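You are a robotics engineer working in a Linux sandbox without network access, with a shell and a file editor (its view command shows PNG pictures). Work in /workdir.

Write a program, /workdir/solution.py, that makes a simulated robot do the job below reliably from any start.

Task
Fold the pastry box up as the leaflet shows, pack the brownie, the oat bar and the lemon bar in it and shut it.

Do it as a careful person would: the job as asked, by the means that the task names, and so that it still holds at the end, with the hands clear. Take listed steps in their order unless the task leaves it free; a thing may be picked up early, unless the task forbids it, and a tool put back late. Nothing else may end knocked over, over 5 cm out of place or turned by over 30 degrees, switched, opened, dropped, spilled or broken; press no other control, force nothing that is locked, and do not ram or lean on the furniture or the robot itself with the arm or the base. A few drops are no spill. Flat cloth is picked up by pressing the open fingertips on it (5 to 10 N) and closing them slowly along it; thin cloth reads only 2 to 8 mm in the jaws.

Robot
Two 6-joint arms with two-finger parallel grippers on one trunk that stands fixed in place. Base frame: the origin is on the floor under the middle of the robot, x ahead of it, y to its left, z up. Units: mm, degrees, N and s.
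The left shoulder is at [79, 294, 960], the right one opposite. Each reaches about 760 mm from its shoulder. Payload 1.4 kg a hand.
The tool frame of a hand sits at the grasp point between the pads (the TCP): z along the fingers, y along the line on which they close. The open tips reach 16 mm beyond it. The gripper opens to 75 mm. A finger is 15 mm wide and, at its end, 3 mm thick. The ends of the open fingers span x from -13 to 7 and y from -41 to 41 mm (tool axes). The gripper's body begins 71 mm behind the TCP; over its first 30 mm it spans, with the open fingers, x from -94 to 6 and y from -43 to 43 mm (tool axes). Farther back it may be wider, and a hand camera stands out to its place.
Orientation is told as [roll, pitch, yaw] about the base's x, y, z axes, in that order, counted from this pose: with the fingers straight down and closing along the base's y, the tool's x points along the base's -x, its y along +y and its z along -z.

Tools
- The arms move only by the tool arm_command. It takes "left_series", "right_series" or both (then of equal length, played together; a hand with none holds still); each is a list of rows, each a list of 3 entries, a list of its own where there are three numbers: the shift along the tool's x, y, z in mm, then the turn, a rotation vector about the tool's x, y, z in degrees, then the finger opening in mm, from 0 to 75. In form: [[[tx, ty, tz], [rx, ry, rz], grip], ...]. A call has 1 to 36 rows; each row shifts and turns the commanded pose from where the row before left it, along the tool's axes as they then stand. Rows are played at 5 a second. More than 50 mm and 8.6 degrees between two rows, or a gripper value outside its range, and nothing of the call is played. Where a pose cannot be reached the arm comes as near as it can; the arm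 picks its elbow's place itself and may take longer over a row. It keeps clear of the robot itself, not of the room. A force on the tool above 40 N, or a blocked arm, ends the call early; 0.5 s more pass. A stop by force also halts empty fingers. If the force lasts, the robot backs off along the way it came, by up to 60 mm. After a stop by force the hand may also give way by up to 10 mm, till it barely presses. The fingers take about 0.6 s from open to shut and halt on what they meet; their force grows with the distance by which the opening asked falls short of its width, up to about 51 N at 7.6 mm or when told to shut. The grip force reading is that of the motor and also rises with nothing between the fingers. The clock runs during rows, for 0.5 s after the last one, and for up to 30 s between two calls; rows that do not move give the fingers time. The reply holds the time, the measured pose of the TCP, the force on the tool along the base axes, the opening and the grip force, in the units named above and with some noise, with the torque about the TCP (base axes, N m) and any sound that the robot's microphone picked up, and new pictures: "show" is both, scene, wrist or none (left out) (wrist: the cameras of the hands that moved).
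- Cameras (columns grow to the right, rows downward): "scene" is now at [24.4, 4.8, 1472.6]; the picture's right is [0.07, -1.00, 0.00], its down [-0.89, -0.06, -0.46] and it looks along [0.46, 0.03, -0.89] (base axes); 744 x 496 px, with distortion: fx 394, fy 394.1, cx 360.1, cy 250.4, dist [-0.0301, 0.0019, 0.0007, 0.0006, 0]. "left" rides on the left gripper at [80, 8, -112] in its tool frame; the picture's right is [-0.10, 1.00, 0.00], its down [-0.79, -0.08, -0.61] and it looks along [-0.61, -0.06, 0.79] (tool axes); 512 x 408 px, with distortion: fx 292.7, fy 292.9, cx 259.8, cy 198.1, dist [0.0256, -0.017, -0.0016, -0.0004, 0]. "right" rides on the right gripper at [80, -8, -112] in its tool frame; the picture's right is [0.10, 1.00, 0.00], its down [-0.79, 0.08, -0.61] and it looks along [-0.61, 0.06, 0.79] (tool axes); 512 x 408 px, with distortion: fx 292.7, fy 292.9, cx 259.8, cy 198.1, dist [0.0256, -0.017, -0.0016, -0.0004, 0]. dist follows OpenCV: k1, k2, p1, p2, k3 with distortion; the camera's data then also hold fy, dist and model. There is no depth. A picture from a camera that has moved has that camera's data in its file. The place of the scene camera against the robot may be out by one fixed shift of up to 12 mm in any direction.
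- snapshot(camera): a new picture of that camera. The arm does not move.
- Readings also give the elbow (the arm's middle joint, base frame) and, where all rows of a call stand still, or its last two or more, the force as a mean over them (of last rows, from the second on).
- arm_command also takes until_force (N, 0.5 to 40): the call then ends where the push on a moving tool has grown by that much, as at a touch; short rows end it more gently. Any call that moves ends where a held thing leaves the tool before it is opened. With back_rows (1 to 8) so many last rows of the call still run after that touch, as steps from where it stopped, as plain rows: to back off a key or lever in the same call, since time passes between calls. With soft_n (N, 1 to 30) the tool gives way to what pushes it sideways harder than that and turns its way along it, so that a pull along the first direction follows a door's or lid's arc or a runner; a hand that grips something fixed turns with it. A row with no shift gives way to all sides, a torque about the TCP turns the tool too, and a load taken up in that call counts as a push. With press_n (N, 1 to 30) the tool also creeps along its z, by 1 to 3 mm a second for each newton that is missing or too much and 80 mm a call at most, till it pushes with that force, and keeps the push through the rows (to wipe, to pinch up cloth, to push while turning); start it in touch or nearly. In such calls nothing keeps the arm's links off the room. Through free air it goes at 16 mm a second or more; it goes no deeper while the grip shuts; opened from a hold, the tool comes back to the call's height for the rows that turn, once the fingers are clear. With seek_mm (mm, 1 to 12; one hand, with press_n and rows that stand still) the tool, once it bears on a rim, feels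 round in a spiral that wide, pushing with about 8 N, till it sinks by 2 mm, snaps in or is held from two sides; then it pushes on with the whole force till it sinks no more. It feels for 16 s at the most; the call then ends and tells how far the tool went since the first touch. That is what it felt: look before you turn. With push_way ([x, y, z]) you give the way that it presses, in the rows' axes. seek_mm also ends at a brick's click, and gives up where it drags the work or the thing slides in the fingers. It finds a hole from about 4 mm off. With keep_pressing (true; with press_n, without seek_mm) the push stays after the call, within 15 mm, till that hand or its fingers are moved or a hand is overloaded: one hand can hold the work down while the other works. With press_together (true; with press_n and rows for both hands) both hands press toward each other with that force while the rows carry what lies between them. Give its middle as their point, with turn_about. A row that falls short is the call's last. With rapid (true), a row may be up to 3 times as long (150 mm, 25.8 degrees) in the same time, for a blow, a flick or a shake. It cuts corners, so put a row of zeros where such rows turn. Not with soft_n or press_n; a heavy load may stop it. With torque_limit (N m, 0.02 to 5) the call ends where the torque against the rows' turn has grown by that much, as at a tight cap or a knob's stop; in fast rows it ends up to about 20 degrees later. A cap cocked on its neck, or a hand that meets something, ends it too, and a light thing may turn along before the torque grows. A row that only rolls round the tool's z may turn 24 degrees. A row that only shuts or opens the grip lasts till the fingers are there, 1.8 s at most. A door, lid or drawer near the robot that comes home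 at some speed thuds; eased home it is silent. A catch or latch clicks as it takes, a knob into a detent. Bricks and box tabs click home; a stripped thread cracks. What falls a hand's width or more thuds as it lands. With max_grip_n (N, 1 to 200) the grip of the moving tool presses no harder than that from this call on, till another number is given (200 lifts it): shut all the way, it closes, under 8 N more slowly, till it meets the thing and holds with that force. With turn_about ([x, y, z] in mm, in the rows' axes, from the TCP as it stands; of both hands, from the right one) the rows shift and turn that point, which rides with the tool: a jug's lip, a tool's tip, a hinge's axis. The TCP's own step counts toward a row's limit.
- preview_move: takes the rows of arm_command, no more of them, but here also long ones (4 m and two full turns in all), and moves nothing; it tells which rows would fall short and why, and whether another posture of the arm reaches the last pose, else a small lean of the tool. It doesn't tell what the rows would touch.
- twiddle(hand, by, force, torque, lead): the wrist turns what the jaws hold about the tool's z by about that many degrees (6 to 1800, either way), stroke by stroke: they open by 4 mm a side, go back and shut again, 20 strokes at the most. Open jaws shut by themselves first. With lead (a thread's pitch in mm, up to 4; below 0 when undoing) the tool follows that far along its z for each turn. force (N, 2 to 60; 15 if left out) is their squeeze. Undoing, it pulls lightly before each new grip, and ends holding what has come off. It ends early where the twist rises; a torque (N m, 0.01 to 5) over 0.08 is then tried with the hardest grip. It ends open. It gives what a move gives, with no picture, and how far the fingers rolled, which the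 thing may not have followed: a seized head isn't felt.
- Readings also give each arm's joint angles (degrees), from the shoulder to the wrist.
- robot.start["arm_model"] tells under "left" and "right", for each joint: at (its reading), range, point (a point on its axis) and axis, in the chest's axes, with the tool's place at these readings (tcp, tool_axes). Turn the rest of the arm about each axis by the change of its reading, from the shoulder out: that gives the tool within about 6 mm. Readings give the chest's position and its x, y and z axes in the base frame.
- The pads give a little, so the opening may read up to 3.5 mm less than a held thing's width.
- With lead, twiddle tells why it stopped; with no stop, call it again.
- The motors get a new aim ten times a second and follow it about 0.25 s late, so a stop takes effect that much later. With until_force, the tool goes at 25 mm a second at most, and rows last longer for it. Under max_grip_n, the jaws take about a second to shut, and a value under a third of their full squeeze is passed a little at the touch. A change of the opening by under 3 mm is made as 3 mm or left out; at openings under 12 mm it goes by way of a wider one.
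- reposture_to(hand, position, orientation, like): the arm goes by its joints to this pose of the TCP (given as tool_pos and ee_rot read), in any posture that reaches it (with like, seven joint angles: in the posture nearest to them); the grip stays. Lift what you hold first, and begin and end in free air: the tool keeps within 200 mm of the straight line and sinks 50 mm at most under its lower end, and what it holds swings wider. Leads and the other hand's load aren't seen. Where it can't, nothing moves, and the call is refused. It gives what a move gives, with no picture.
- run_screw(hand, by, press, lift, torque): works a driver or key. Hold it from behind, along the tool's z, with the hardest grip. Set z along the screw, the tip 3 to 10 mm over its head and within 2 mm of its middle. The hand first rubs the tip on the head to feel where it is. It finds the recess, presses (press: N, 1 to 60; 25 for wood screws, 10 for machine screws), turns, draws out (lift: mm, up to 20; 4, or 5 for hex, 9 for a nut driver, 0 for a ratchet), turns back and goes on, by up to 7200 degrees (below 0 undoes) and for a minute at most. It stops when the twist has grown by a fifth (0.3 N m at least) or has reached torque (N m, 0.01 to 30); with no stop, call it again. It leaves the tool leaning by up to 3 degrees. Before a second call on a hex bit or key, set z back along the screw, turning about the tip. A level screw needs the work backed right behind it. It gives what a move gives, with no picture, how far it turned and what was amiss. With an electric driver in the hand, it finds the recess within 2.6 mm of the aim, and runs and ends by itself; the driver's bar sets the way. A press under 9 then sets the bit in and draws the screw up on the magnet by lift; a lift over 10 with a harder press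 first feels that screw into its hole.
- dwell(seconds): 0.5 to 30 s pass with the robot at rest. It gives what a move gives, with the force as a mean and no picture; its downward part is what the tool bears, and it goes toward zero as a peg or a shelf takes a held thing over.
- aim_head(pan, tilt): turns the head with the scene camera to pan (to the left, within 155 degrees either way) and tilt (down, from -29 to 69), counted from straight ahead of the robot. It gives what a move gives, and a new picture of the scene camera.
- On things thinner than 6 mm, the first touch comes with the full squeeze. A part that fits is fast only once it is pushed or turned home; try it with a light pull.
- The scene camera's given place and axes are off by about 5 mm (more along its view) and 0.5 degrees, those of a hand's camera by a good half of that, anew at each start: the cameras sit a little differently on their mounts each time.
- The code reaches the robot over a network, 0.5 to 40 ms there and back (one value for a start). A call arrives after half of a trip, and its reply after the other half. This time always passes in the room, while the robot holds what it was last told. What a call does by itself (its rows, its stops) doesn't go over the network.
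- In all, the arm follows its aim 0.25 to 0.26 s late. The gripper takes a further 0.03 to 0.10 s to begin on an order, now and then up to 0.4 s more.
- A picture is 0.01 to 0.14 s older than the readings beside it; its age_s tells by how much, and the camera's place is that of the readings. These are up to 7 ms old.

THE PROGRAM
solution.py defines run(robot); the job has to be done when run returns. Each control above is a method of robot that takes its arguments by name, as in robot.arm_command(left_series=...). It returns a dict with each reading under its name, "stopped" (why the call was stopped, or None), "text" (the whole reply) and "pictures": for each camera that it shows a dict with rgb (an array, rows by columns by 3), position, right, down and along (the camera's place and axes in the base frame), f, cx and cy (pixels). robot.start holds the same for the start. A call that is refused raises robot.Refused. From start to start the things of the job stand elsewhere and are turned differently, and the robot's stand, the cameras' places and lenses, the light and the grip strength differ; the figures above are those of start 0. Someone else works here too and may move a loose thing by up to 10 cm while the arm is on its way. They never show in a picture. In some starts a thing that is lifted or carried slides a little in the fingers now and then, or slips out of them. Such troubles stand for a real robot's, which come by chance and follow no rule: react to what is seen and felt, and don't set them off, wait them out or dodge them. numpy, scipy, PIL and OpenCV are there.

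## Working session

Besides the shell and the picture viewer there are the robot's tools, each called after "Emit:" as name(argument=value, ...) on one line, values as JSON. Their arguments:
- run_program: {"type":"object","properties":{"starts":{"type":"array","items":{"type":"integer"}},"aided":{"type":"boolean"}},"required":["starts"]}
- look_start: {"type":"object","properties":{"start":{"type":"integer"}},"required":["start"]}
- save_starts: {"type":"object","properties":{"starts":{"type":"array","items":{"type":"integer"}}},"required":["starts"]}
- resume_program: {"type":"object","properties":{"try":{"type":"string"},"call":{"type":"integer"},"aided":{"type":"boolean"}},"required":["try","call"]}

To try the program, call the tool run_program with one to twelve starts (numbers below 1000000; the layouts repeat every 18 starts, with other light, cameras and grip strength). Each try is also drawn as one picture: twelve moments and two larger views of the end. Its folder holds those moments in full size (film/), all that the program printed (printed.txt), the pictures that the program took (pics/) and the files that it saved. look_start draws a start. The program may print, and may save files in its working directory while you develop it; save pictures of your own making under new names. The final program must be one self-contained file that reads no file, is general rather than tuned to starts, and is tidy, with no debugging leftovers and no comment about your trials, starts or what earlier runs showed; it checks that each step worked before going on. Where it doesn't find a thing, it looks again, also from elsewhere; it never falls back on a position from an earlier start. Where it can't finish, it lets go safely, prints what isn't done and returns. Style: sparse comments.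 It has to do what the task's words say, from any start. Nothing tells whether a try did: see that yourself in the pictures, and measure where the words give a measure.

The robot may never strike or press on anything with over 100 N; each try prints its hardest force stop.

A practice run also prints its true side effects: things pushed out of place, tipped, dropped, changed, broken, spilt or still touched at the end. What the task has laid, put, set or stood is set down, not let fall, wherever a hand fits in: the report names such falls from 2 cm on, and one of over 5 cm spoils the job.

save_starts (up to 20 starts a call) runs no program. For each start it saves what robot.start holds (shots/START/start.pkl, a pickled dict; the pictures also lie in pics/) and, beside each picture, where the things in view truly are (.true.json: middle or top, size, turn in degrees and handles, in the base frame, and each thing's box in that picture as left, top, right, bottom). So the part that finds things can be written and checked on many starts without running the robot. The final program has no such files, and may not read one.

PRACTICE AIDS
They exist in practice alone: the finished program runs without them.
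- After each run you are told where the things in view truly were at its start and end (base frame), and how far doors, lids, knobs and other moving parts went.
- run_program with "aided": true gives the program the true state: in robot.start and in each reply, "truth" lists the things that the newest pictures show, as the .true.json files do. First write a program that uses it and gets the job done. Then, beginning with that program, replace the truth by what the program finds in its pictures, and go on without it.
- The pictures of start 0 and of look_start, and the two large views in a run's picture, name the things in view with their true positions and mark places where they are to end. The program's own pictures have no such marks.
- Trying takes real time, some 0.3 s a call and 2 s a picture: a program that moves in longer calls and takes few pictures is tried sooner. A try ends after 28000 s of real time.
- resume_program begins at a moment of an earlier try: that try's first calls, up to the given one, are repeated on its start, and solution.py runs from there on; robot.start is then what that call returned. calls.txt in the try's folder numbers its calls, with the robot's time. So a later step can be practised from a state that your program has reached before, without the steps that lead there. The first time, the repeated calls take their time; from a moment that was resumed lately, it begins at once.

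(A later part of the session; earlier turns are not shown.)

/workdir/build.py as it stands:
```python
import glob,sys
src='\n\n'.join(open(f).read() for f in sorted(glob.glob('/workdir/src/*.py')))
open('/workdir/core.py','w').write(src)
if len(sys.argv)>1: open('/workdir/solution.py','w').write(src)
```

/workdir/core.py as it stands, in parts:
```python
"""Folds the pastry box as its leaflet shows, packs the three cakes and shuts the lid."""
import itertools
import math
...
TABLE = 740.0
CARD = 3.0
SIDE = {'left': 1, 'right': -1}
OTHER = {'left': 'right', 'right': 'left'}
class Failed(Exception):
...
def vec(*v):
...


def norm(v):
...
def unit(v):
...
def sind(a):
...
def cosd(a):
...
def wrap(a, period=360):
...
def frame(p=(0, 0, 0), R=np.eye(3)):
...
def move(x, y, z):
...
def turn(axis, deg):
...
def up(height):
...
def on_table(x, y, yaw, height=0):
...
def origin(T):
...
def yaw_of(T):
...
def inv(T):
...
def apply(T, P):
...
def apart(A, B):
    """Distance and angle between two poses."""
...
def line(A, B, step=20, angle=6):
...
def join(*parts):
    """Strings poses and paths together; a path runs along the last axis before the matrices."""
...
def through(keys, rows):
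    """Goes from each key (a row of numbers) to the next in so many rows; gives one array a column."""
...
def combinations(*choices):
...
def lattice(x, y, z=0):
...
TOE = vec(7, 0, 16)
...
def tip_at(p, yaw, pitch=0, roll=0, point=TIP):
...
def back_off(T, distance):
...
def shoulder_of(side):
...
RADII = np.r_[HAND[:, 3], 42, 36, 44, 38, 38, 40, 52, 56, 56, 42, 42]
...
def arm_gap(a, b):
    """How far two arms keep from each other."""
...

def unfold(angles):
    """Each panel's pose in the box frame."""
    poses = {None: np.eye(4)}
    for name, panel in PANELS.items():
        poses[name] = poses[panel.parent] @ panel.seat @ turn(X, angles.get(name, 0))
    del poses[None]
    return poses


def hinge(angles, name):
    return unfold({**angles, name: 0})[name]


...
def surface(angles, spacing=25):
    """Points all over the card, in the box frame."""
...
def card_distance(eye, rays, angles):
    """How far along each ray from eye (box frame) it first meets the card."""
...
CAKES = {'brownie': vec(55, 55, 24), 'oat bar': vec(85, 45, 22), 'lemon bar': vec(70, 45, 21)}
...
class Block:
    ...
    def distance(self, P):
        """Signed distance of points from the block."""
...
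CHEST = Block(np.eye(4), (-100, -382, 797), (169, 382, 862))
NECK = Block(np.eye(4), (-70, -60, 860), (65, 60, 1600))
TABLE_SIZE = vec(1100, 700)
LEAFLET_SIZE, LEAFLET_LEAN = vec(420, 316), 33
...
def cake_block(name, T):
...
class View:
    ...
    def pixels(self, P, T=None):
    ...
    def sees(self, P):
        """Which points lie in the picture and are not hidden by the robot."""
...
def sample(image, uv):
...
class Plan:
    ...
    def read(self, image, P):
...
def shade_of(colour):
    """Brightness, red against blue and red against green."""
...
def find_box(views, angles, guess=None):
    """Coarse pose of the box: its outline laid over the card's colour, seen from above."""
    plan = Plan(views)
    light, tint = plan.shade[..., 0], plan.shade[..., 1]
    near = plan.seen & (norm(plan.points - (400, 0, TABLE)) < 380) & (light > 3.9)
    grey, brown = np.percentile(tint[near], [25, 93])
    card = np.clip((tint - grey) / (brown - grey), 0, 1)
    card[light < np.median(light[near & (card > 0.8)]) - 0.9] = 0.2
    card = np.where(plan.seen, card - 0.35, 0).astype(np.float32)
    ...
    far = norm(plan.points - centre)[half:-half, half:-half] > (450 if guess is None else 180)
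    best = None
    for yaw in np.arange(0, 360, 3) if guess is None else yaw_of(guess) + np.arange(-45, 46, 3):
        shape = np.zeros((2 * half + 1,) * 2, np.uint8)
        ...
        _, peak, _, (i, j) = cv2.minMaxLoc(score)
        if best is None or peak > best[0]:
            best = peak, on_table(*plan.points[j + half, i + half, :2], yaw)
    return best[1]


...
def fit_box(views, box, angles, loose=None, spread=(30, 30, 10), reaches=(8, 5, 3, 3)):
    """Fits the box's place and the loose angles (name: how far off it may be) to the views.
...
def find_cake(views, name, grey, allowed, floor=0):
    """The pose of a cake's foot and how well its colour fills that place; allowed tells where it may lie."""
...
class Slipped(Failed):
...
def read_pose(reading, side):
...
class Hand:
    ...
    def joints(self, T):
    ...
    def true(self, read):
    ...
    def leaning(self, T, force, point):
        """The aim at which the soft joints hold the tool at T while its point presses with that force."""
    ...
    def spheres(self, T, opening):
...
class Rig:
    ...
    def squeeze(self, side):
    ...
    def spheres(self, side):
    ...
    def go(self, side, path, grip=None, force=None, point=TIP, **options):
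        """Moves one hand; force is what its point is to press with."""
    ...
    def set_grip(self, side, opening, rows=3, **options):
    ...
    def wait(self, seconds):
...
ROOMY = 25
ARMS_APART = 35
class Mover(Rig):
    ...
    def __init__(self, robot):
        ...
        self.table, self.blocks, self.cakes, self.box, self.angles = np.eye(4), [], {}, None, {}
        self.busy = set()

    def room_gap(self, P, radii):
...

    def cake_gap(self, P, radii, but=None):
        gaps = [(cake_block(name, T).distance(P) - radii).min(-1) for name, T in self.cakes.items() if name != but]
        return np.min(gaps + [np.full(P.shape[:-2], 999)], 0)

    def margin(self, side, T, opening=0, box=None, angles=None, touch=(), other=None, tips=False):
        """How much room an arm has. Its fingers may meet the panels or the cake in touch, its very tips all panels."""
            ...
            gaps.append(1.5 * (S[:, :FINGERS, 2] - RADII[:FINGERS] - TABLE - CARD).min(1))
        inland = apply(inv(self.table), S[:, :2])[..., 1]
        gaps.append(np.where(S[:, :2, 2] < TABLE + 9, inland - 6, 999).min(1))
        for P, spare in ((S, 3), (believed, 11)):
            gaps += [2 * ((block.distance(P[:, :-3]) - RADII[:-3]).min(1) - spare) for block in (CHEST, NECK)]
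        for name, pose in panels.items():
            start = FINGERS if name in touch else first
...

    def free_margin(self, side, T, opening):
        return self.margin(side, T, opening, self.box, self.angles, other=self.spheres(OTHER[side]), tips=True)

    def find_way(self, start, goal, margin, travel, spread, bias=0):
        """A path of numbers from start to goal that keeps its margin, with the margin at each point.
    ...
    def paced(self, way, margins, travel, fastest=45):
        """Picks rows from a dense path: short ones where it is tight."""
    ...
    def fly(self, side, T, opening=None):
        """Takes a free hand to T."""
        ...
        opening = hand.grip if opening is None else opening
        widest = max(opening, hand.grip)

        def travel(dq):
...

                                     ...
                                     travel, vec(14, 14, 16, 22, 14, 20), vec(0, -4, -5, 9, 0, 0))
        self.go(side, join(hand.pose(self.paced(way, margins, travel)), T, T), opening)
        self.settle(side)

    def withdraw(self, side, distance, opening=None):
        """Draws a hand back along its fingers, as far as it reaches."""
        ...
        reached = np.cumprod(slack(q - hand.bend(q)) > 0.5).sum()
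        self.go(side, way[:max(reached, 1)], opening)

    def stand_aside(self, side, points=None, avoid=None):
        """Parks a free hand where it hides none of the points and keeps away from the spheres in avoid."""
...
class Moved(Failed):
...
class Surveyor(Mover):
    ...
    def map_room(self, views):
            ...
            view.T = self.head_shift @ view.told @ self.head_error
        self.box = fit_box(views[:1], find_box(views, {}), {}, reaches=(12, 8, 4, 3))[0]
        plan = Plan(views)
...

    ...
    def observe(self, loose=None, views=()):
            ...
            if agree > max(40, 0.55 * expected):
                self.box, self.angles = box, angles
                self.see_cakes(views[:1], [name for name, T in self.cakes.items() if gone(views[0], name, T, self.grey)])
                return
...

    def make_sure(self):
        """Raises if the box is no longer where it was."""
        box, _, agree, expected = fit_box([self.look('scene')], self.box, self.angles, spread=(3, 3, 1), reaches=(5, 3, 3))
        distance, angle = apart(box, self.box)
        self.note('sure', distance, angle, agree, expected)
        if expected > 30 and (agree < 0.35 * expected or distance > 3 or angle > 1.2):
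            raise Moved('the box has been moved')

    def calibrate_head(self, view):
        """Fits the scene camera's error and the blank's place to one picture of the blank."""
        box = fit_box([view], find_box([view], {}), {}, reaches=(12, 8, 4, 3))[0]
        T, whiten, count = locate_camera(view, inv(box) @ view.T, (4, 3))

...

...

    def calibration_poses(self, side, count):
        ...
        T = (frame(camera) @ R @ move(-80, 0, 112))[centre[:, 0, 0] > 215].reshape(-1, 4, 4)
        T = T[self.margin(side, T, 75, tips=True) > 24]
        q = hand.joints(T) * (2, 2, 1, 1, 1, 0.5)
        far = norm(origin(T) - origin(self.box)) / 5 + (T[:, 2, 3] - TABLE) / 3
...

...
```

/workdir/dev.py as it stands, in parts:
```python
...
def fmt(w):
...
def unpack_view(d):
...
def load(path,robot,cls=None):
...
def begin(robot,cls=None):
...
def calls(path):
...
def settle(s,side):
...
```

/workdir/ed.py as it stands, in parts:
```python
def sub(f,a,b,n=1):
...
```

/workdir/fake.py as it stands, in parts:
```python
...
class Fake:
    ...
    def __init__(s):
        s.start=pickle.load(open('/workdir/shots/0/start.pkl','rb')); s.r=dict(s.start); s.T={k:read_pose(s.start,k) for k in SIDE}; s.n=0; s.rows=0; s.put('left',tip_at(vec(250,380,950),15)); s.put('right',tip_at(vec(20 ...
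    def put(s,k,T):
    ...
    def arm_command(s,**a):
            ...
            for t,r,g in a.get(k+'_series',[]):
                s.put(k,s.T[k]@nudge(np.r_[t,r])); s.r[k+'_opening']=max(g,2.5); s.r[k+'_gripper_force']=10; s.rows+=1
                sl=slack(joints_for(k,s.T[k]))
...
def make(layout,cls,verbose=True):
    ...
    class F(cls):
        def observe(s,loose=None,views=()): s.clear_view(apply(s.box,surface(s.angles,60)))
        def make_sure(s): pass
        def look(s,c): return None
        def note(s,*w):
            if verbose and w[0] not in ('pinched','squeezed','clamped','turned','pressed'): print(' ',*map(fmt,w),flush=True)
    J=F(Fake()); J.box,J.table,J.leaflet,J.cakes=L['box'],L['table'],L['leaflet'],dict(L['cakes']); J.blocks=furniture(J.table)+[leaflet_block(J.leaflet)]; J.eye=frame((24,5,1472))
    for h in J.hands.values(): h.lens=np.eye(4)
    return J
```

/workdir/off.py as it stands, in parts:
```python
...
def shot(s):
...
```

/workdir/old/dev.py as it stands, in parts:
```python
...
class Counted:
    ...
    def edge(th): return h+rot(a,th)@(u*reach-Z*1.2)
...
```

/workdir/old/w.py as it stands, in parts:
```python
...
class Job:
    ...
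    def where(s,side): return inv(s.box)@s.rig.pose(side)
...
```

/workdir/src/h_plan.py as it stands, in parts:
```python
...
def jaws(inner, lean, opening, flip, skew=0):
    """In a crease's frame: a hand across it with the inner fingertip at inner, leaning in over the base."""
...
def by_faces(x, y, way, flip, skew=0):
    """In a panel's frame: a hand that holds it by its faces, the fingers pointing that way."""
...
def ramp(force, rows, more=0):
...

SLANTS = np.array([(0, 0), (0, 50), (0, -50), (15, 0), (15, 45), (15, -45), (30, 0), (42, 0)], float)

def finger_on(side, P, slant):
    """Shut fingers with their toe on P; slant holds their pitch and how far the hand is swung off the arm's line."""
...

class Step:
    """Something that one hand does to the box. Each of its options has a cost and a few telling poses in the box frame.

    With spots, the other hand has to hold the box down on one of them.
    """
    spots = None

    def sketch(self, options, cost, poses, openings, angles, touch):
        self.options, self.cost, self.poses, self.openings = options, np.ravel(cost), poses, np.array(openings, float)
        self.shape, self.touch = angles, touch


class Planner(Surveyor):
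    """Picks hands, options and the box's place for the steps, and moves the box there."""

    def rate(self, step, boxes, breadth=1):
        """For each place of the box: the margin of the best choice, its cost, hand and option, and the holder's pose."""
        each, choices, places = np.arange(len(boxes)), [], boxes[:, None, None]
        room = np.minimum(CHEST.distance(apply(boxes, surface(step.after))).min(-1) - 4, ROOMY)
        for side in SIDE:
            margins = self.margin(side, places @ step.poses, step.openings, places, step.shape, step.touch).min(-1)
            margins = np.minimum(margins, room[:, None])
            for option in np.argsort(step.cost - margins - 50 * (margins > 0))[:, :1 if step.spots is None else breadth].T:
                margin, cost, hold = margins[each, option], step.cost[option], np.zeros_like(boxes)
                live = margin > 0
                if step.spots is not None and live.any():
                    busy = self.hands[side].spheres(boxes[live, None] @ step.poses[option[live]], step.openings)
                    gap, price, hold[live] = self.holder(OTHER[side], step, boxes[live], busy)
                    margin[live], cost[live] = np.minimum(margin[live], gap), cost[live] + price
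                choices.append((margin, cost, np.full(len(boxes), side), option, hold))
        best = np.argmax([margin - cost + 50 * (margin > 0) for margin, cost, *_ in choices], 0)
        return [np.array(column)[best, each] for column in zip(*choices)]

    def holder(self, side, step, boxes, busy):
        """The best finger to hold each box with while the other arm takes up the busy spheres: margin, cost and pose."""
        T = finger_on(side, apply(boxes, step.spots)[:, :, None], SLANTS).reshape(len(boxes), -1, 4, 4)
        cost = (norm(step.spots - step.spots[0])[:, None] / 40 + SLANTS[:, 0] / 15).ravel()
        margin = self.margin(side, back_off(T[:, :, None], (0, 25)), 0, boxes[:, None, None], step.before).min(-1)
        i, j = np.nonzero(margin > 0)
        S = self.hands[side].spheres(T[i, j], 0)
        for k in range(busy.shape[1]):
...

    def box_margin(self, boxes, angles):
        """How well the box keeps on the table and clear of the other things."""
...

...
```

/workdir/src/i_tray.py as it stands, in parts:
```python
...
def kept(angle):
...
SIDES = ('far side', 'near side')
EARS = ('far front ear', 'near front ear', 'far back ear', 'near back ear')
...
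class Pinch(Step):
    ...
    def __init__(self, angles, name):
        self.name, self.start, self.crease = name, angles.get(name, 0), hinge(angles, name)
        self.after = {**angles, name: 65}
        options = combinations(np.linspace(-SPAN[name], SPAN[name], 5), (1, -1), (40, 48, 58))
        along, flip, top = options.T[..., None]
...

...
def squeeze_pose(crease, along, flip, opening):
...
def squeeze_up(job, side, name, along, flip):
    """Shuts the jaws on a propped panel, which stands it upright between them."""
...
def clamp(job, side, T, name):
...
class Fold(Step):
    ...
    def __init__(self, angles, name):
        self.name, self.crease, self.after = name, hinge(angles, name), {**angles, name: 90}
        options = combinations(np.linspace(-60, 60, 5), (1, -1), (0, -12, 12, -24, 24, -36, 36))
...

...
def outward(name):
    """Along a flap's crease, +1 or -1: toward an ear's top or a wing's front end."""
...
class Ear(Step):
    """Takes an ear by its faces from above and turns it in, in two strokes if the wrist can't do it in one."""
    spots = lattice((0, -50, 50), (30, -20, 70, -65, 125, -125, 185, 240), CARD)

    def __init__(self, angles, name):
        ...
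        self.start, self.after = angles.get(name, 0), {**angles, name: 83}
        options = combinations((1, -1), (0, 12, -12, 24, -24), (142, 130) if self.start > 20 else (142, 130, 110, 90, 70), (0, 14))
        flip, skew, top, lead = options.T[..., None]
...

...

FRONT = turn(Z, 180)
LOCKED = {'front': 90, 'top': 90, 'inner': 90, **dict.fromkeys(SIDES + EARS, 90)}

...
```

```bash
cd /workdir
python3 - <<'E'
from ed import *
sub('c',"""    poses = {None: np.eye(4)}
""","""    poses = {None: tipped(angles.get('tilt', 0))}
""")
sub('c','''def unfold(angles):''','''def tipped(tilt):
    """The tray tipped over its front edge."""
    return move(0, -98.2, 0) @ turn(X, tilt) @ move(0, 98.2, 0)


def unfold(angles):''')
sub('c',"TABLE_SIZE =","SHOULDERS = {side: Block(frame(shoulder_of(side)), (-48, -48, -100), (48, 48, 90)) for side in SIDE}\nTABLE_SIZE =")
sub('f',"""        for P, spare in ((S, 3), (believed, 11)):
            gaps += [2 * ((block.distance(P[:, :-3]) - RADII[:-3]).min(1) - spare) for block in (CHEST, NECK)]
""","""        for block, P, spare in ((CHEST, S, 3), (CHEST, believed, 11), (NECK, believed, 15), (SHOULDERS[side], believed, 15)):
            gaps.append(2 * ((block.distance(P[:, :-3]) - RADII[:-3]).min(1) - spare))
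""")
sub('e','''"""Coarse pose of the box: its outline laid over the card's colour, seen from above."""''','''"""The box's pose, from laying its outline over the card's colour as seen from above."""''')
sub('e',"    best = None\n    for yaw in np.arange(0, 360","    peaks = []\n    for yaw in np.arange(0, 360")
sub('e','''        if best is None or peak > best[0]:
            best = peak, on_table(*plan.points[j + half, i + half, :2], yaw)
    return best[1]
''','''        peaks.append((peak, *plan.points[j + half, i + half, :2], yaw))
    fits = []
    while peaks and len(fits) < 4:
        _, x, y, yaw = max(peaks)
        fits.append(fit_box(views[:1], on_table(x, y, yaw), angles, reaches=(12, 8, 4, 3)))
        peaks = [peak for peak in peaks if abs(wrap(peak[3] - yaw)) > 20]
    return max(fits, key=lambda fit: fit[2] - 0.3 * fit[3])[0]
''')
sub('g',"self.box = fit_box(views[:1], find_box(views, {}), {}, reaches=(12, 8, 4, 3))[0]","self.box = find_box(views, {})")
sub('g',"box = fit_box([view], find_box([view], {}), {}, reaches=(12, 8, 4, 3))[0]","box = find_box([view], {})")
sub('g',"        T = T[self.margin(side, T, 75, tips=True) > 24]\n","        T = T[(self.margin(side, T, 75, tips=True) > 24) & (hand.joints(T)[:, 1] > -20)]\n")
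E
python3 build.py; cat > t6.py <<'E'
from dev import *
import glob,json
for f in ['runs/077_start2/obs_0015.pkl','runs/077_start15/obs_0016.pkl']:
    d=pickle.load(open(f,'rb')); v=[unpack_view(x) for x in d['views']]; t=time.time(); b=find_box(v,{}); print(fmt(b),fmt(d['tbox']),fit_box(v,b,{})[2:],time.time()-t)
from off import shot
for s in range(18):
    vs,tr=shot(s); b=find_box(vs,{}); t=tr['pastry box']; print(s,fmt(b),t['centre'][:2],t['yaw'],fit_box(vs,b,{})[2:])
E
python3 t6.py
```

```text
(287.0 210.0 0 y75.9) (286.0 210.0 0 y75.0) (194, 194) 1.5754284858703613
(383.2 -84.6 0 y8.5) (379.0 -87.0 0 y9.0) (272, 388) 1.5577175617218018
0 (332.6 132.0 0 y27.5) [336.0, 138.0] 28.0 (227, 241)
1 (331.0 125.8 0 y-16.5) [335.0, 121.0] -16.0 (153, 169)
2 (292.1 213.4 0 y75.5) [286.0, 210.0] 75.0 (150, 152)
3 (398.4 147.1 0 y22.7) [392.0, 137.0] 23.0 (220, 233)
4 (344.9 173.5 0 y31.7) [351.0, 167.0] 32.0 (146, 198)
5 (341.1 203.2 0 y52.2) [338.0, 203.0] 52.0 (207, 213)
6 (322.5 296.9 0 y57.6) [329.0, 299.0] 58.0 (148, 235)
7 (443.8 -135.6 0 y-18.8) [448.0, -140.0] -19.0 (203, 204)
8 (282.5 163.5 0 y45.5) [299.0, 165.0] 45.0 (139, 212)
9 (316.5 57.4 0 y44.6) [325.0, 56.0] 44.0 (139, 179)
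10 (304.7 99.0 0 y54.4) [316.0, 97.0] 54.0 (169, 216)
11 (314.5 167.4 0 y47.0) [326.0, 161.0] 47.0 (205, 229)
12 (376.1 218.7 0 y57.7) [380.0, 215.0] 58.0 (173, 185)
13 (330.7 114.8 0 y69.4) [329.0, 127.0] 69.0 (179, 211)
14 (343.7 173.9 0 y70.0) [349.0, 164.0] 70.0 (148, 149)
15 (387.8 -88.5 0 y8.6) [379.0, -87.0] 9.0 (215, 339)
16 (407.8 94.7 0 y17.9) [409.0, 101.0] 18.0 (219, 311)
17 (335.0 111.1 0 y45.3) [335.0, 117.0] 45.0 (149, 176)
```

```bash
cd /workdir && git mv src/h_plan.py src/i_plan.py 2>/dev/null || { mv src/i_tray.py src/j_tray.py; mv src/h_plan.py src/i_plan.py; }
cat > ed.py <<'E'
import glob
def path(f): return glob.glob('/workdir/src/'+f+'_*.py')[0]
def sub(f,a,b,n=1):
    f=path(f); s=open(f).read(); assert a in s,(f,a[:70]); open(f,'w').write(s.replace(a,b,n))
def between(f,a,b,new):
    f=path(f); s=open(f).read(); i=s.index(a); j=s.index(b,i) if b else len(s); open(f,'w').write(s[:i]+new+s[j:])
E
cat > src/h_cakes.py <<'E'
# ---------------------------------------------------------------- moving the cakes

def grasps(name):
    """Poses of a hand that holds a cake, in the cake's frame, and their costs; pitch adds to the reach."""
    length, width, _ = CAKES[name]
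    yaw, pitch = combinations(range(0, 360, 90 if length == width else 180), (0, 12, 24, 33, 41, 48)).T
    return turn(Z, yaw) @ tip_at(vec(0.35 * pitch - 11, 0, 4.5), 0, pitch, point=TOE), pitch / 8


def cake_points(name, T):
    return apply(T, combinations((-0.5, -0.17, 0.17, 0.5), (-0.5, 0, 0.5), (0.3, 1)) * CAKES[name])


def slots(name):
    """Places for a cake in the tray, clear of the lid's wings and flap, and their costs: corners are best."""
    x, y, yaw = combinations(np.linspace(-1, 1, 13), np.linspace(-1, 1, 13), (0, 90)).T
    play = (76, 74) - np.where(yaw[:, None] == 0, CAKES[name][:2], CAKES[name][1::-1]) / 2
    return move(x * play[:, 0], 6 + y * play[:, 1], CARD) @ turn(Z, yaw), ((1 - abs(vec(x, y))) * play).sum(1) / 3


class Carrier(Surveyor):
    """Moves cakes out of the way and into the box."""

    def cake_room(self, name, T):
        """How far a cake at T keeps from the standing card and the other cakes."""
        card = surface(self.angles, 16)
        points = [apply(self.box, card[card[:, 2] > 8]), [(0, 0, 0)]]
        points += [cake_points(other, pose) for other, pose in self.all_cakes().items() if other != name]
        return cake_block(name, T).distance(np.vstack(points)).min(-1)

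    def grasp_margins(self, side, name, T, grips, opening):
        poses = up(vec(0, 30, 65)) @ (T[:, None] @ grips)[:, :, None]
        return np.minimum(self.margin(side, poses, opening, self.box, self.angles, [name]).min(-1), 15)

    def best_move(self, name, targets, cost):
        """The hand and the grasp for taking a cake to one of the targets, and that target."""
        grips, effort = grasps(name)
        room = np.minimum(1.5 * self.cake_room(name, targets) - 6, 15)
        targets, cost, room = targets[room > 0], cost[room > 0], room[room > 0]
        moves = []
        for side in SIDE:
            pick = self.grasp_margins(side, name, self.cakes[name][None], grips, 75)[0]
            for i in np.flatnonzero(pick > 0) if len(targets) else ():
                margin = np.minimum(self.grasp_margins(side, name, targets, grips[i:i + 1], CAKES[name][1] + 12)[:, 0], room)
                score = np.where(margin > 0, 1.5 * margin + pick[i] - cost - effort[i], -np.inf)
                moves.append((score.max(), side, grips[i], targets[score.argmax()]))
        best = max(moves, key=lambda found: found[0], default=[-np.inf])
        return best[1:] if np.isfinite(best[0]) else None

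    def free_places(self, name, card):
        """Places on the table for a cake, and their distances from the card's points."""
        u, v, yaw = combinations(range(-480, 500, 24), range(55, 420, 24), range(0, 180, 30)).T
        T = self.table @ move(u, v, 0) @ turn(Z, yaw)
        T = T[(norm(origin(T) - (150, 0, TABLE)) < 620) & (self.room_gap(origin(T)[:, None] + 20 * Z, 0) > 50)]
        gap = cake_block(name, T).distance(np.vstack([card, apply(self.box, surface(self.angles))]) * (1, 1, 0) + TABLE * Z).min(-1)
        return T[gap > 22], gap[gap > 22]

    def park(self, name, card):
        """Sets a cake down clear of the card's points."""
        T, gap = self.free_places(name, card)
        self.carry(name, T, norm(origin(T) - origin(self.cakes[name])) / 40 - np.minimum(gap, 110) / 4)

    def pack(self, name):
        places, cost = slots(name)
        if self.best_move(name, self.box @ places, cost) is None:
            T, gap = self.free_places(name, np.zeros((0, 3)))
            grips = grasps(name)[0]
            handy = np.max([self.grasp_margins(side, name, T, grips[::6], 75).max(1) for side in SIDE], 0)
            T, gap, handy = T[handy > 4], gap[handy > 4], handy[handy > 4]
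            self.carry(name, T, norm(origin(T) - origin(self.cakes[name])) / 40 - np.minimum(gap, 50) / 4 - handy)
        self.carry(name, self.box @ places, cost)
        self.packed[name] = inv(self.box) @ self.cakes.pop(name)

    def look_closely(self, side, name):
        """Finds a cake anew with the camera of the hand over it."""
        view, near = self.look(side), origin(self.cakes[name])
        ring = near + lattice(range(-120, 121, 8), range(-120, 121, 8))
        ring = ring[view.sees(ring)]
        shades = shade_of(sample(view.colour, view.pixels(ring)))
        grey = np.median(shades[shades[:, 1] <= np.percentile(shades[:, 1], 35)], 0)
        T, filled = find_cake([view], name, grey, lambda P: norm(P - near) < 60)
        self.note('close', name, T, origin(T) - near, filled, view)
        if filled < 0.45:
            raise Moved(f'the {name} has been moved')
        length, width, _ = CAKES[name]
        yaw = yaw_of(self.cakes[name])
        self.cakes[name] = on_table(*origin(T)[:2], yaw + wrap(yaw_of(T) - yaw, 90 if length == width else 180))

    def carry(self, name, targets, cost):
        found = self.best_move(name, targets, cost)
        if found is None:
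            raise Failed(f'cannot reach the {name}')
        side, grip, target = found
        hand, width = self.hands[side], CAKES[name][1]
        self.note('carry', name, side, self.cakes[name], target)
        self.stand_aside(OTHER[side], avoid=hand.spheres(line(self.cakes[name] @ grip, up(60) @ target @ grip, 60, 30), 75))
        for _ in range(3):
            before = self.cakes[name]
            self.fly(side, up(50) @ before @ grip, 75)
            self.look_closely(side, name)
            if apart(before, self.cakes[name])[0] < 15:
                break
        T = self.cakes[name] @ grip
        self.busy.add(side)
        self.go(side, up(vec(45, 38, 30, 22, 15, 9, 4, 1, 0)) @ T)
        self.go(side, T, [0] * 12, max_grip_n=4)
        self.note('gripped', self.opening(side), self.squeeze(side))
        if abs(self.opening(side) - width + 1) > 6:
            raise Failed(f'missed the {name}')
        self.load = side, name, grip
        lift = 70 if target[2, 3] > TABLE + 1 else 18
        self.go(side, up(vec(3, 8, 14, 18)) @ T, carrying=True)
        self.fly(side, up(lift) @ target @ grip)
        self.go(side, up(np.r_[np.arange(lift, 8, -8), 5, 2, 0, -1, -1]) @ target @ grip, carrying=True)
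        self.note('lowered', self.opening(side))
        if self.opening(side) < width - 8:
            raise Slipped(f'lost the {name}')
        self.release(target, lift)

    def release(self, target, lift):
        side, name, grip = self.load
        self.set_grip(side, CAKES[name][1] + 10, 4)
        self.cakes[name], self.load = target, None
        self.go(side, up(np.linspace(4, max(lift, 40), 6)) @ target @ grip)
        self.busy.discard(side)

    def load_margin(self, T):
        """How much room the carried cake has with the hand at T."""
        _, name, grip = self.load
        cake = T @ inv(grip)
        P = cake_points(name, cake)
        return 2 * np.min([self.cake_room(name, cake), self.room_gap(P, 0), CHEST.distance(P).min(-1), P[..., 2].min(-1) - TABLE - 11], 0)
E
python3 - <<'E'
from ed import *
sub('f',"""        self.busy = set()
""","""        self.busy, self.packed, self.load = set(), {}, None

    def all_cakes(self):
        return {**self.cakes, **{name: self.box @ T for name, T in self.packed.items()}}
""")
sub('f',"""        gaps = [(cake_block(name, T).distance(P) - radii).min(-1) for name, T in self.cakes.items() if name != but]
""","""        cakes = self.all_cakes() if but else self.cakes
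        gaps = [(cake_block(name, T).distance(P) - radii).min(-1) for name, T in cakes.items() if name != but]
""")
sub('f',"""        inland = apply(inv(self.table), S[:, :2])[..., 1]
        gaps.append(np.where(S[:, :2, 2] < TABLE + 9, inland - 6, 999).min(1))
""","""        elif not cake:
            gaps.append(np.where(S[:, :2, 2] < TABLE + 9, self.inland(S[:, :2]) - 6, 999).min(1))
""")
sub('f',"""    def cake_gap(""","""    def inland(self, P):
        return apply(inv(self.table), P)[..., 1]

    def cake_gap(""")
sub('f',"""        return self.margin(side, T, opening, self.box, self.angles, other=self.spheres(OTHER[side]), tips=True)
""","""        margin = self.margin(side, T, opening, self.box, self.angles, self.load[1:2] if self.load else (), self.spheres(OTHER[side]), True)
        return np.minimum(margin, self.load_margin(T)) if self.load else margin
""")
sub('f',"        widest = max(opening, hand.grip)\n","        widest = max(opening, self.opening(side))\n")
sub('f',"T, T), opening)\n        self.settle(side)","T, T), opening, carrying=bool(self.load))\n        self.settle(side)")
# make_sure against the last view
between('g','    def make_sure(self):','    def calibrate_head','''    def make_sure(self):
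        """Raises if the box is no longer where it was last seen."""
        views = self.look('scene'), copy.copy(self.last_view)
        views[0].arms = views[1].arms = views[0].arms + views[1].arms
        now, then = (fit_box([view], self.box, self.angles, spread=(3, 3, 1), reaches=(5, 3, 3)) for view in views)
        distance, angle = apart(now[0], then[0])
        self.note('sure', distance, angle, now[2], then[2])
        if now[2] < 0.55 * then[2] - 8 or then[2] > 40 and (distance > 3 or angle > 1.2):
            raise Moved('the box has been moved')

''')
sub('g',"                self.box, self.angles = box, angles\n","                self.box, self.angles, self.last_view = box, angles, views[0]\n")
sub('g',"        self.box = find_box(views, {})\n","        self.box, self.last_view = find_box(views, {}), views[0]\n")
sub('a',"import itertools","import copy\nimport itertools")
between('i','class Step:','    def box_margin','''class Step:
    """Something that one hand does to the box, while a helper may hold it.

    Each option has a cost and a few telling poses in the box frame; shape gives the box's angles at these.
    """
    helper, bearing = None, vec(0, 0, 0)

    def sketch(self, options, cost, poses, openings, shape, touch):
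        self.options, self.cost, self.poses, self.openings = options, np.ravel(cost), poses, np.array(openings, float)
        self.shape, self.touch = shape, touch

    @functools.cached_property
    def swept(self):
        """Points that the raised card passes through."""
        size = self.poses.shape[:2]
        P = np.vstack([surface({name: np.broadcast_to(angle, size)[i, k] for name, angle in self.shape.items()}, 36)
                       for i in (0, -1) for k in range(size[1])])
        return np.unique(P[P[:, 2] > 15].round(), axis=0)


class Finger:
    """A helper that holds the box down with a fingertip on one of the spots."""
    opening, touch = 0, ()

    def __init__(self, angles, x, y):
        self.shape, self.spots = dict(angles), lattice(x, y, CARD)
        self.cost = (norm(self.spots - self.spots[0])[:, None] / 40 + SLANTS[:, 0] / 15).ravel()

    def poses(self, side, boxes):
        return back_off(finger_on(side, apply(boxes, self.spots)[:, :, None], SLANTS).reshape(len(boxes), -1, 1, 4, 4), (25, 0))

    def take(self, job, side, option):
        job.press(side, self.poses(side, job.box[None])[0, option, 1], 18)

    def leave(self, job, side):
        job.go(side, up(vec(2, 8)) @ job.pose(side))
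        job.withdraw(side, 22)


class WallGrip:
    """A helper that holds the locked tray by its front wall."""
    opening, touch = 16, ('front', 'top', 'inner', 'near front ear', 'far front ear')
    options = combinations((0, 35, -35), (1, -1), (0, 15, -15, 30, -30))
    cost = abs(options[:, 0]) / 15 + abs(options[:, 2]) / 6

    def __init__(self, shape):
        along, flip, skew = self.options.T
        self.shape, self.grips = shape, FRONT @ jaws(vec(along, 88.7, 28), 0, 9.5, flip, skew)

    def poses(self, side, boxes):
        return boxes[:, None, None] @ tipped(self.shape.get('tilt', 0)) @ self.grips[:, None]

    def take(self, job, side, option):
        T = job.box @ self.grips[option]
        job.approach(side, T, 30, 45)
        job.go(side, T, [0] * 4, max_grip_n=200)
        job.note('wall', job.opening(side))
        if not 6 < job.opening(side) < 13:
            raise Failed('missed the front wall')

    def leave(self, job, side):
        job.set_grip(side, 26)
        job.withdraw(side, 45)


class Planner(Carrier):
    """Picks hands, options and the box's place for the steps, and moves the box there."""

    def rate(self, step, boxes, breadth=1):
        """For each place of the box: the margin of the best choice, its cost, hand and option, and the helper's option."""
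        each, choices, places = np.arange(len(boxes)), [], boxes[:, None, None]
        P = apply(boxes, step.swept)
        room = np.min([CHEST.distance(P).min(-1) - 4, self.room_gap(P, 0) - 8, self.inland(apply(boxes, step.bearing)) - 15], 0)
        for side in SIDE:
            margins = self.margin(side, places @ step.poses, step.openings, places, step.shape, step.touch).min(-1)
            margins = np.minimum(margins, room.clip(None, ROOMY)[:, None])
            for option in np.argsort(step.cost - margins - 50 * (margins > 0))[:, :breadth if step.helper else 1].T:
                margin, cost, hold = margins[each, option], step.cost[option], np.zeros(len(boxes), int)
                live = margin > 0
                if step.helper and live.any():
                    busy = self.hands[side].spheres(boxes[live, None] @ step.poses[option[live]], step.openings)
                    gap, hold[live] = self.rate_helper(OTHER[side], step.helper, boxes[live], busy)
                    margin[live], cost[live] = np.minimum(margin[live], gap), cost[live] + step.helper.cost[hold[live]]
                choices.append((margin, cost, np.full(len(boxes), side), option, hold))
        best = np.argmax([margin - cost + 50 * (margin > 0) for margin, cost, *_ in choices], 0)
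        return [np.array(column)[best, each] for column in zip(*choices)]

    def rate_helper(self, side, helper, boxes, busy):
        """For each box, the margin of the helper's best option while the other arm takes up the busy spheres, and that option."""
        T = helper.poses(side, boxes)
        margin = self.margin(side, T, helper.opening, boxes[:, None, None], helper.shape, helper.touch).min(-1)
        i, j = np.nonzero(margin > 0)
        S = self.hands[side].spheres(T[i, j], helper.opening)
        for k in range(busy.shape[1]):
            margin[i, j] = np.minimum(margin[i, j], arm_gap(S[:, min(k, S.shape[1] - 1)], busy[i, k]) - ARMS_APART)
        best = (np.minimum(margin, ROOMY) - helper.cost + 50 * (margin > 0)).argmax(1)
        return margin[np.arange(len(boxes)), best], best

    def can(self, step):
        return self.rate(step, self.box[None], 3)[0][0] > 1

''')
between('i','    def box_margin',None,'''    def box_margin(self, boxes):
        """How well the box keeps on the table and clear of the other things."""
        P = apply(boxes, surface(self.angles))
        inland = self.inland(apply(boxes, vec(0, (0, 80), 0))).min(-1)
        return np.min([self.room_gap(P, 0) - 8, self.cake_gap(P, 0) - 10, CHEST.distance(P).min(-1) - 12, inland - 35], 0)

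    @contextlib.contextmanager
    def without_cakes(self):
        cakes, self.cakes = self.cakes, {}
        try:
            yield cakes
        finally:
            self.cakes = cakes

    def best_place(self, steps):
        """The place for the box that suits the first step and as many of the next as may be; cakes can be moved."""
        rng = np.random.default_rng(1)
        boxes = join(self.box, on_table(*rng.uniform((230, -200, -25), (560, 260, 85), (6000, 3)).T))
        with self.without_cakes() as cakes:
            least = np.minimum(self.box_margin(boxes) + 8, ROOMY)
            P = apply(boxes, surface(self.angles, 60))
            liking = rng.uniform(0, 4, len(boxes)) + 6 * (np.arange(len(boxes)) == 0)
            liking -= sum(3 * (cake_block(name, T).distance(P).min(-1) < 30) for name, T in cakes.items())
            passed = 0
            for step in steps:
                order = np.argsort(-least - liking)[:(least > (8 if passed else 2)).sum()]
                margins = np.zeros(0)
                while len(margins) < len(order) and (margins > 15).sum() < (40 if step.helper else 300):
                    margins = np.r_[margins, self.rate(step, boxes[order[len(margins):len(margins) + 60]])[0]]
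                if not (margins > (8 if passed else 3)).any():
                    break
                order, passed = order[:len(margins)], passed + 1
                boxes, least, liking = boxes[order], np.minimum(least[order], margins), liking[order]
        self.note('place', passed, len(steps), least.max(), (least > 8).sum(), boxes[(least + liking).argmax()])
        if not passed:
            raise Failed(f'found no place to fold the {steps[0].name}')
        return boxes[(least + liking).argmax()]

    def box_way(self, goal):
        """Poses for the box on its way to the goal, 5 mm apart."""
        def travel(d):
            return norm(d * (1, 1, 4))

        start = vec(*origin(self.box)[:2], yaw_of(self.box))
        end = vec(*origin(goal)[:2], start[2] + wrap(yaw_of(goal) - start[2]))
        way, margins = self.find_way(start, end, lambda x: self.box_margin(on_table(*np.moveaxis(x, -1, 0))), travel, vec(30, 30, 10))
        return join(self.box, on_table(*self.paced(way, margins, travel, 5).T))

    def clear_way(self, goal, spare):
        """Parks the cakes that lie on the box's way, or within spare of its goal."""
        with self.without_cakes():
            way = apply(self.box_way(goal)[::-4], surface(self.angles, 48))
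        for name in list(self.cakes):
            gaps = cake_block(name, self.cakes[name]).distance(way * (1, 1, 0) + TABLE * Z).min(-1)
            if gaps[0] < spare or gaps.min() < min(14, gaps[-1] - 3):
                self.park(name, way.reshape(-1, 3)[::3])

    def slide(self, goal):
        """Drags the blank toward the goal with a fingertip of each hand, as far as they reach."""
        boxes = self.box_way(goal)
        flat = lattice((-125, -60, 0, 60, 125), (-190, -125, -60, 0, 60, 125, 190, 250, 310), CARD)
        eye = vec(0, 50, 1e5)
        flat = flat[abs(card_distance(eye, unit(flat - eye), self.angles) - norm(flat - eye)) < 0.5]
        while len(boxes) > 1:
            keys = boxes[np.linspace(0, len(boxes) - 1, 6).astype(int)]
            picks = []
            for side in SIDE:
                T = finger_on(side, np.swapaxes(apply(keys, flat), 0, 1)[:, None], SLANTS[:, None])
                margin = np.minimum(self.margin(side, T, 0, keys, self.angles).min(-1), 15) - SLANTS[:, 0] / 12
                spot = np.flatnonzero(margin.max(1) > 2)
                slant = margin[spot].argmax(1)
                picks.append((flat[spot], SLANTS[slant], margin[spot, slant], self.hands[side].spheres(T[spot, slant], 0)))
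            (a, _, room_a, arm_a), (b, _, room_b, arm_b) = picks
            if len(a) and len(b):
                room = np.minimum(np.minimum(room_a[:, None], room_b), arm_gap(arm_a[:, None], arm_b).min(-1) - ARMS_APART)
                score = room + np.minimum(norm(a[:, None] - b), 300) / 20 - 100 * (room < 2)
                if score.max() > 0:
                    break
            boxes = boxes[:len(boxes) * 2 // 3]
        else:
            raise Failed('found no hold to slide the box by')
        paths = {}
        for side, (spots, slants, _, _), i in zip(SIDE, picks, np.unravel_index(score.argmax(), score.shape)):
            paths[side] = finger_on(side, apply(boxes, spots[i]), slants[i])
        self.note('slide', len(boxes), boxes[-1], room.flat[score.argmax()])
        for side in SIDE:
            self.stand_aside(side, avoid=self.hands[OTHER[side]].spheres(paths[OTHER[side]][:1], 0))
        for side in SIDE:
            self.press(side, paths[side][0], 9)
        self.make_sure()
        for side, path in paths.items():
            way = unit(np.gradient(apply(path, TOE), axis=0) + 1e-9)
            paths[side] = join(self.hands[side].leaning(path, 4.5 * way - 9 * Z, TOE), path[-1], up(6) @ path[-1])
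        self.box = boxes[-1]
        self.play(paths)
        for side in SIDE:
            self.withdraw(side, 30)
        self.observe()

    def drag(self, goal):
        """Drags the locked tray toward the goal by its front wall, as far as one hand reaches."""
        boxes, grip, best = self.box_way(goal), WallGrip(self.angles), []
        for side in SIDE:
            margin = self.margin(side, grip.poses(side, boxes)[:, :, 0], 16, boxes[:, None], self.angles, grip.touch)
            least = np.minimum.accumulate(margin)
            count = (least > 3).sum(0)
            score = 5 * count + np.minimum(least[count - 1, np.arange(len(count))], 15) - grip.cost
            best.append((score.max(), side, score.argmax(), count[score.argmax()]))
        _, side, option, count = max(best)
        if count < 2:
            raise Failed('found no hold to drag the box by')
        path = boxes[:count] @ grip.grips[option]
        self.note('drag', side, count, len(boxes), boxes[count - 1])
        self.stand_aside(OTHER[side], avoid=self.hands[side].spheres(path[::4], 16))
        grip.take(self, side, option)
        self.box = boxes[count - 1]
        self.go(side, join(path, path[-1]))
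        grip.leave(self, side)
        self.observe()

    def approach(self, side, T, opening, distance=30, check=True):
        """Flies a hand to a place behind T, makes sure that the box is still there, and goes in along the fingers."""
        self.fly(side, back_off(T, distance), opening)
        if check:
            self.make_sure()
        self.busy.add(side)
        self.go(side, back_off(T, [d for d in (70, 55, 42, 30, 20, 13, 8, 4, 1.5, 0) if d < distance]))

    def press(self, side, T, force):
        self.approach(side, T, 0, 25, check=False)
        self.go(side, T, force=ramp(-force * Z, 5, 1), point=TOE)

    def place_for(self, steps):
        """Moves the box until the first step can be done, and as many of the next as may be."""
        goal = self.best_place(steps)
        for _ in range(5):
            distance, angle = apart(self.box, goal)
            there = distance < 20 and angle < 6
            if there and self.can(steps[0]):
                return
            with self.without_cakes():
                cramped = there and self.can(steps[0])
            self.clear_way(goal, 110 if cramped else 25)
            if not cramped:
                (self.drag if locked(self.angles) else self.slide)(goal)
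        raise Failed('could not move the box into reach')

    def perform(self, step):
        (margin,), _, (side,), (option,), (hold,) = self.rate(step, self.box[None], 3)
        self.note(type(step).__name__, step.name, side, step.options[option], margin)
        other = OTHER[side]
        if step.helper:
            self.stand_aside(side, avoid=self.hands[other].spheres(step.helper.poses(other, self.box[None])[0, hold], 0))
            step.helper.take(self, other, hold)
        else:
            self.stand_aside(other, avoid=self.hands[side].spheres(self.box @ step.poses[option], step.openings))
        loose = step.do(self, side, *step.options[option])
        views = [self.look(side)]
        if other in self.busy:
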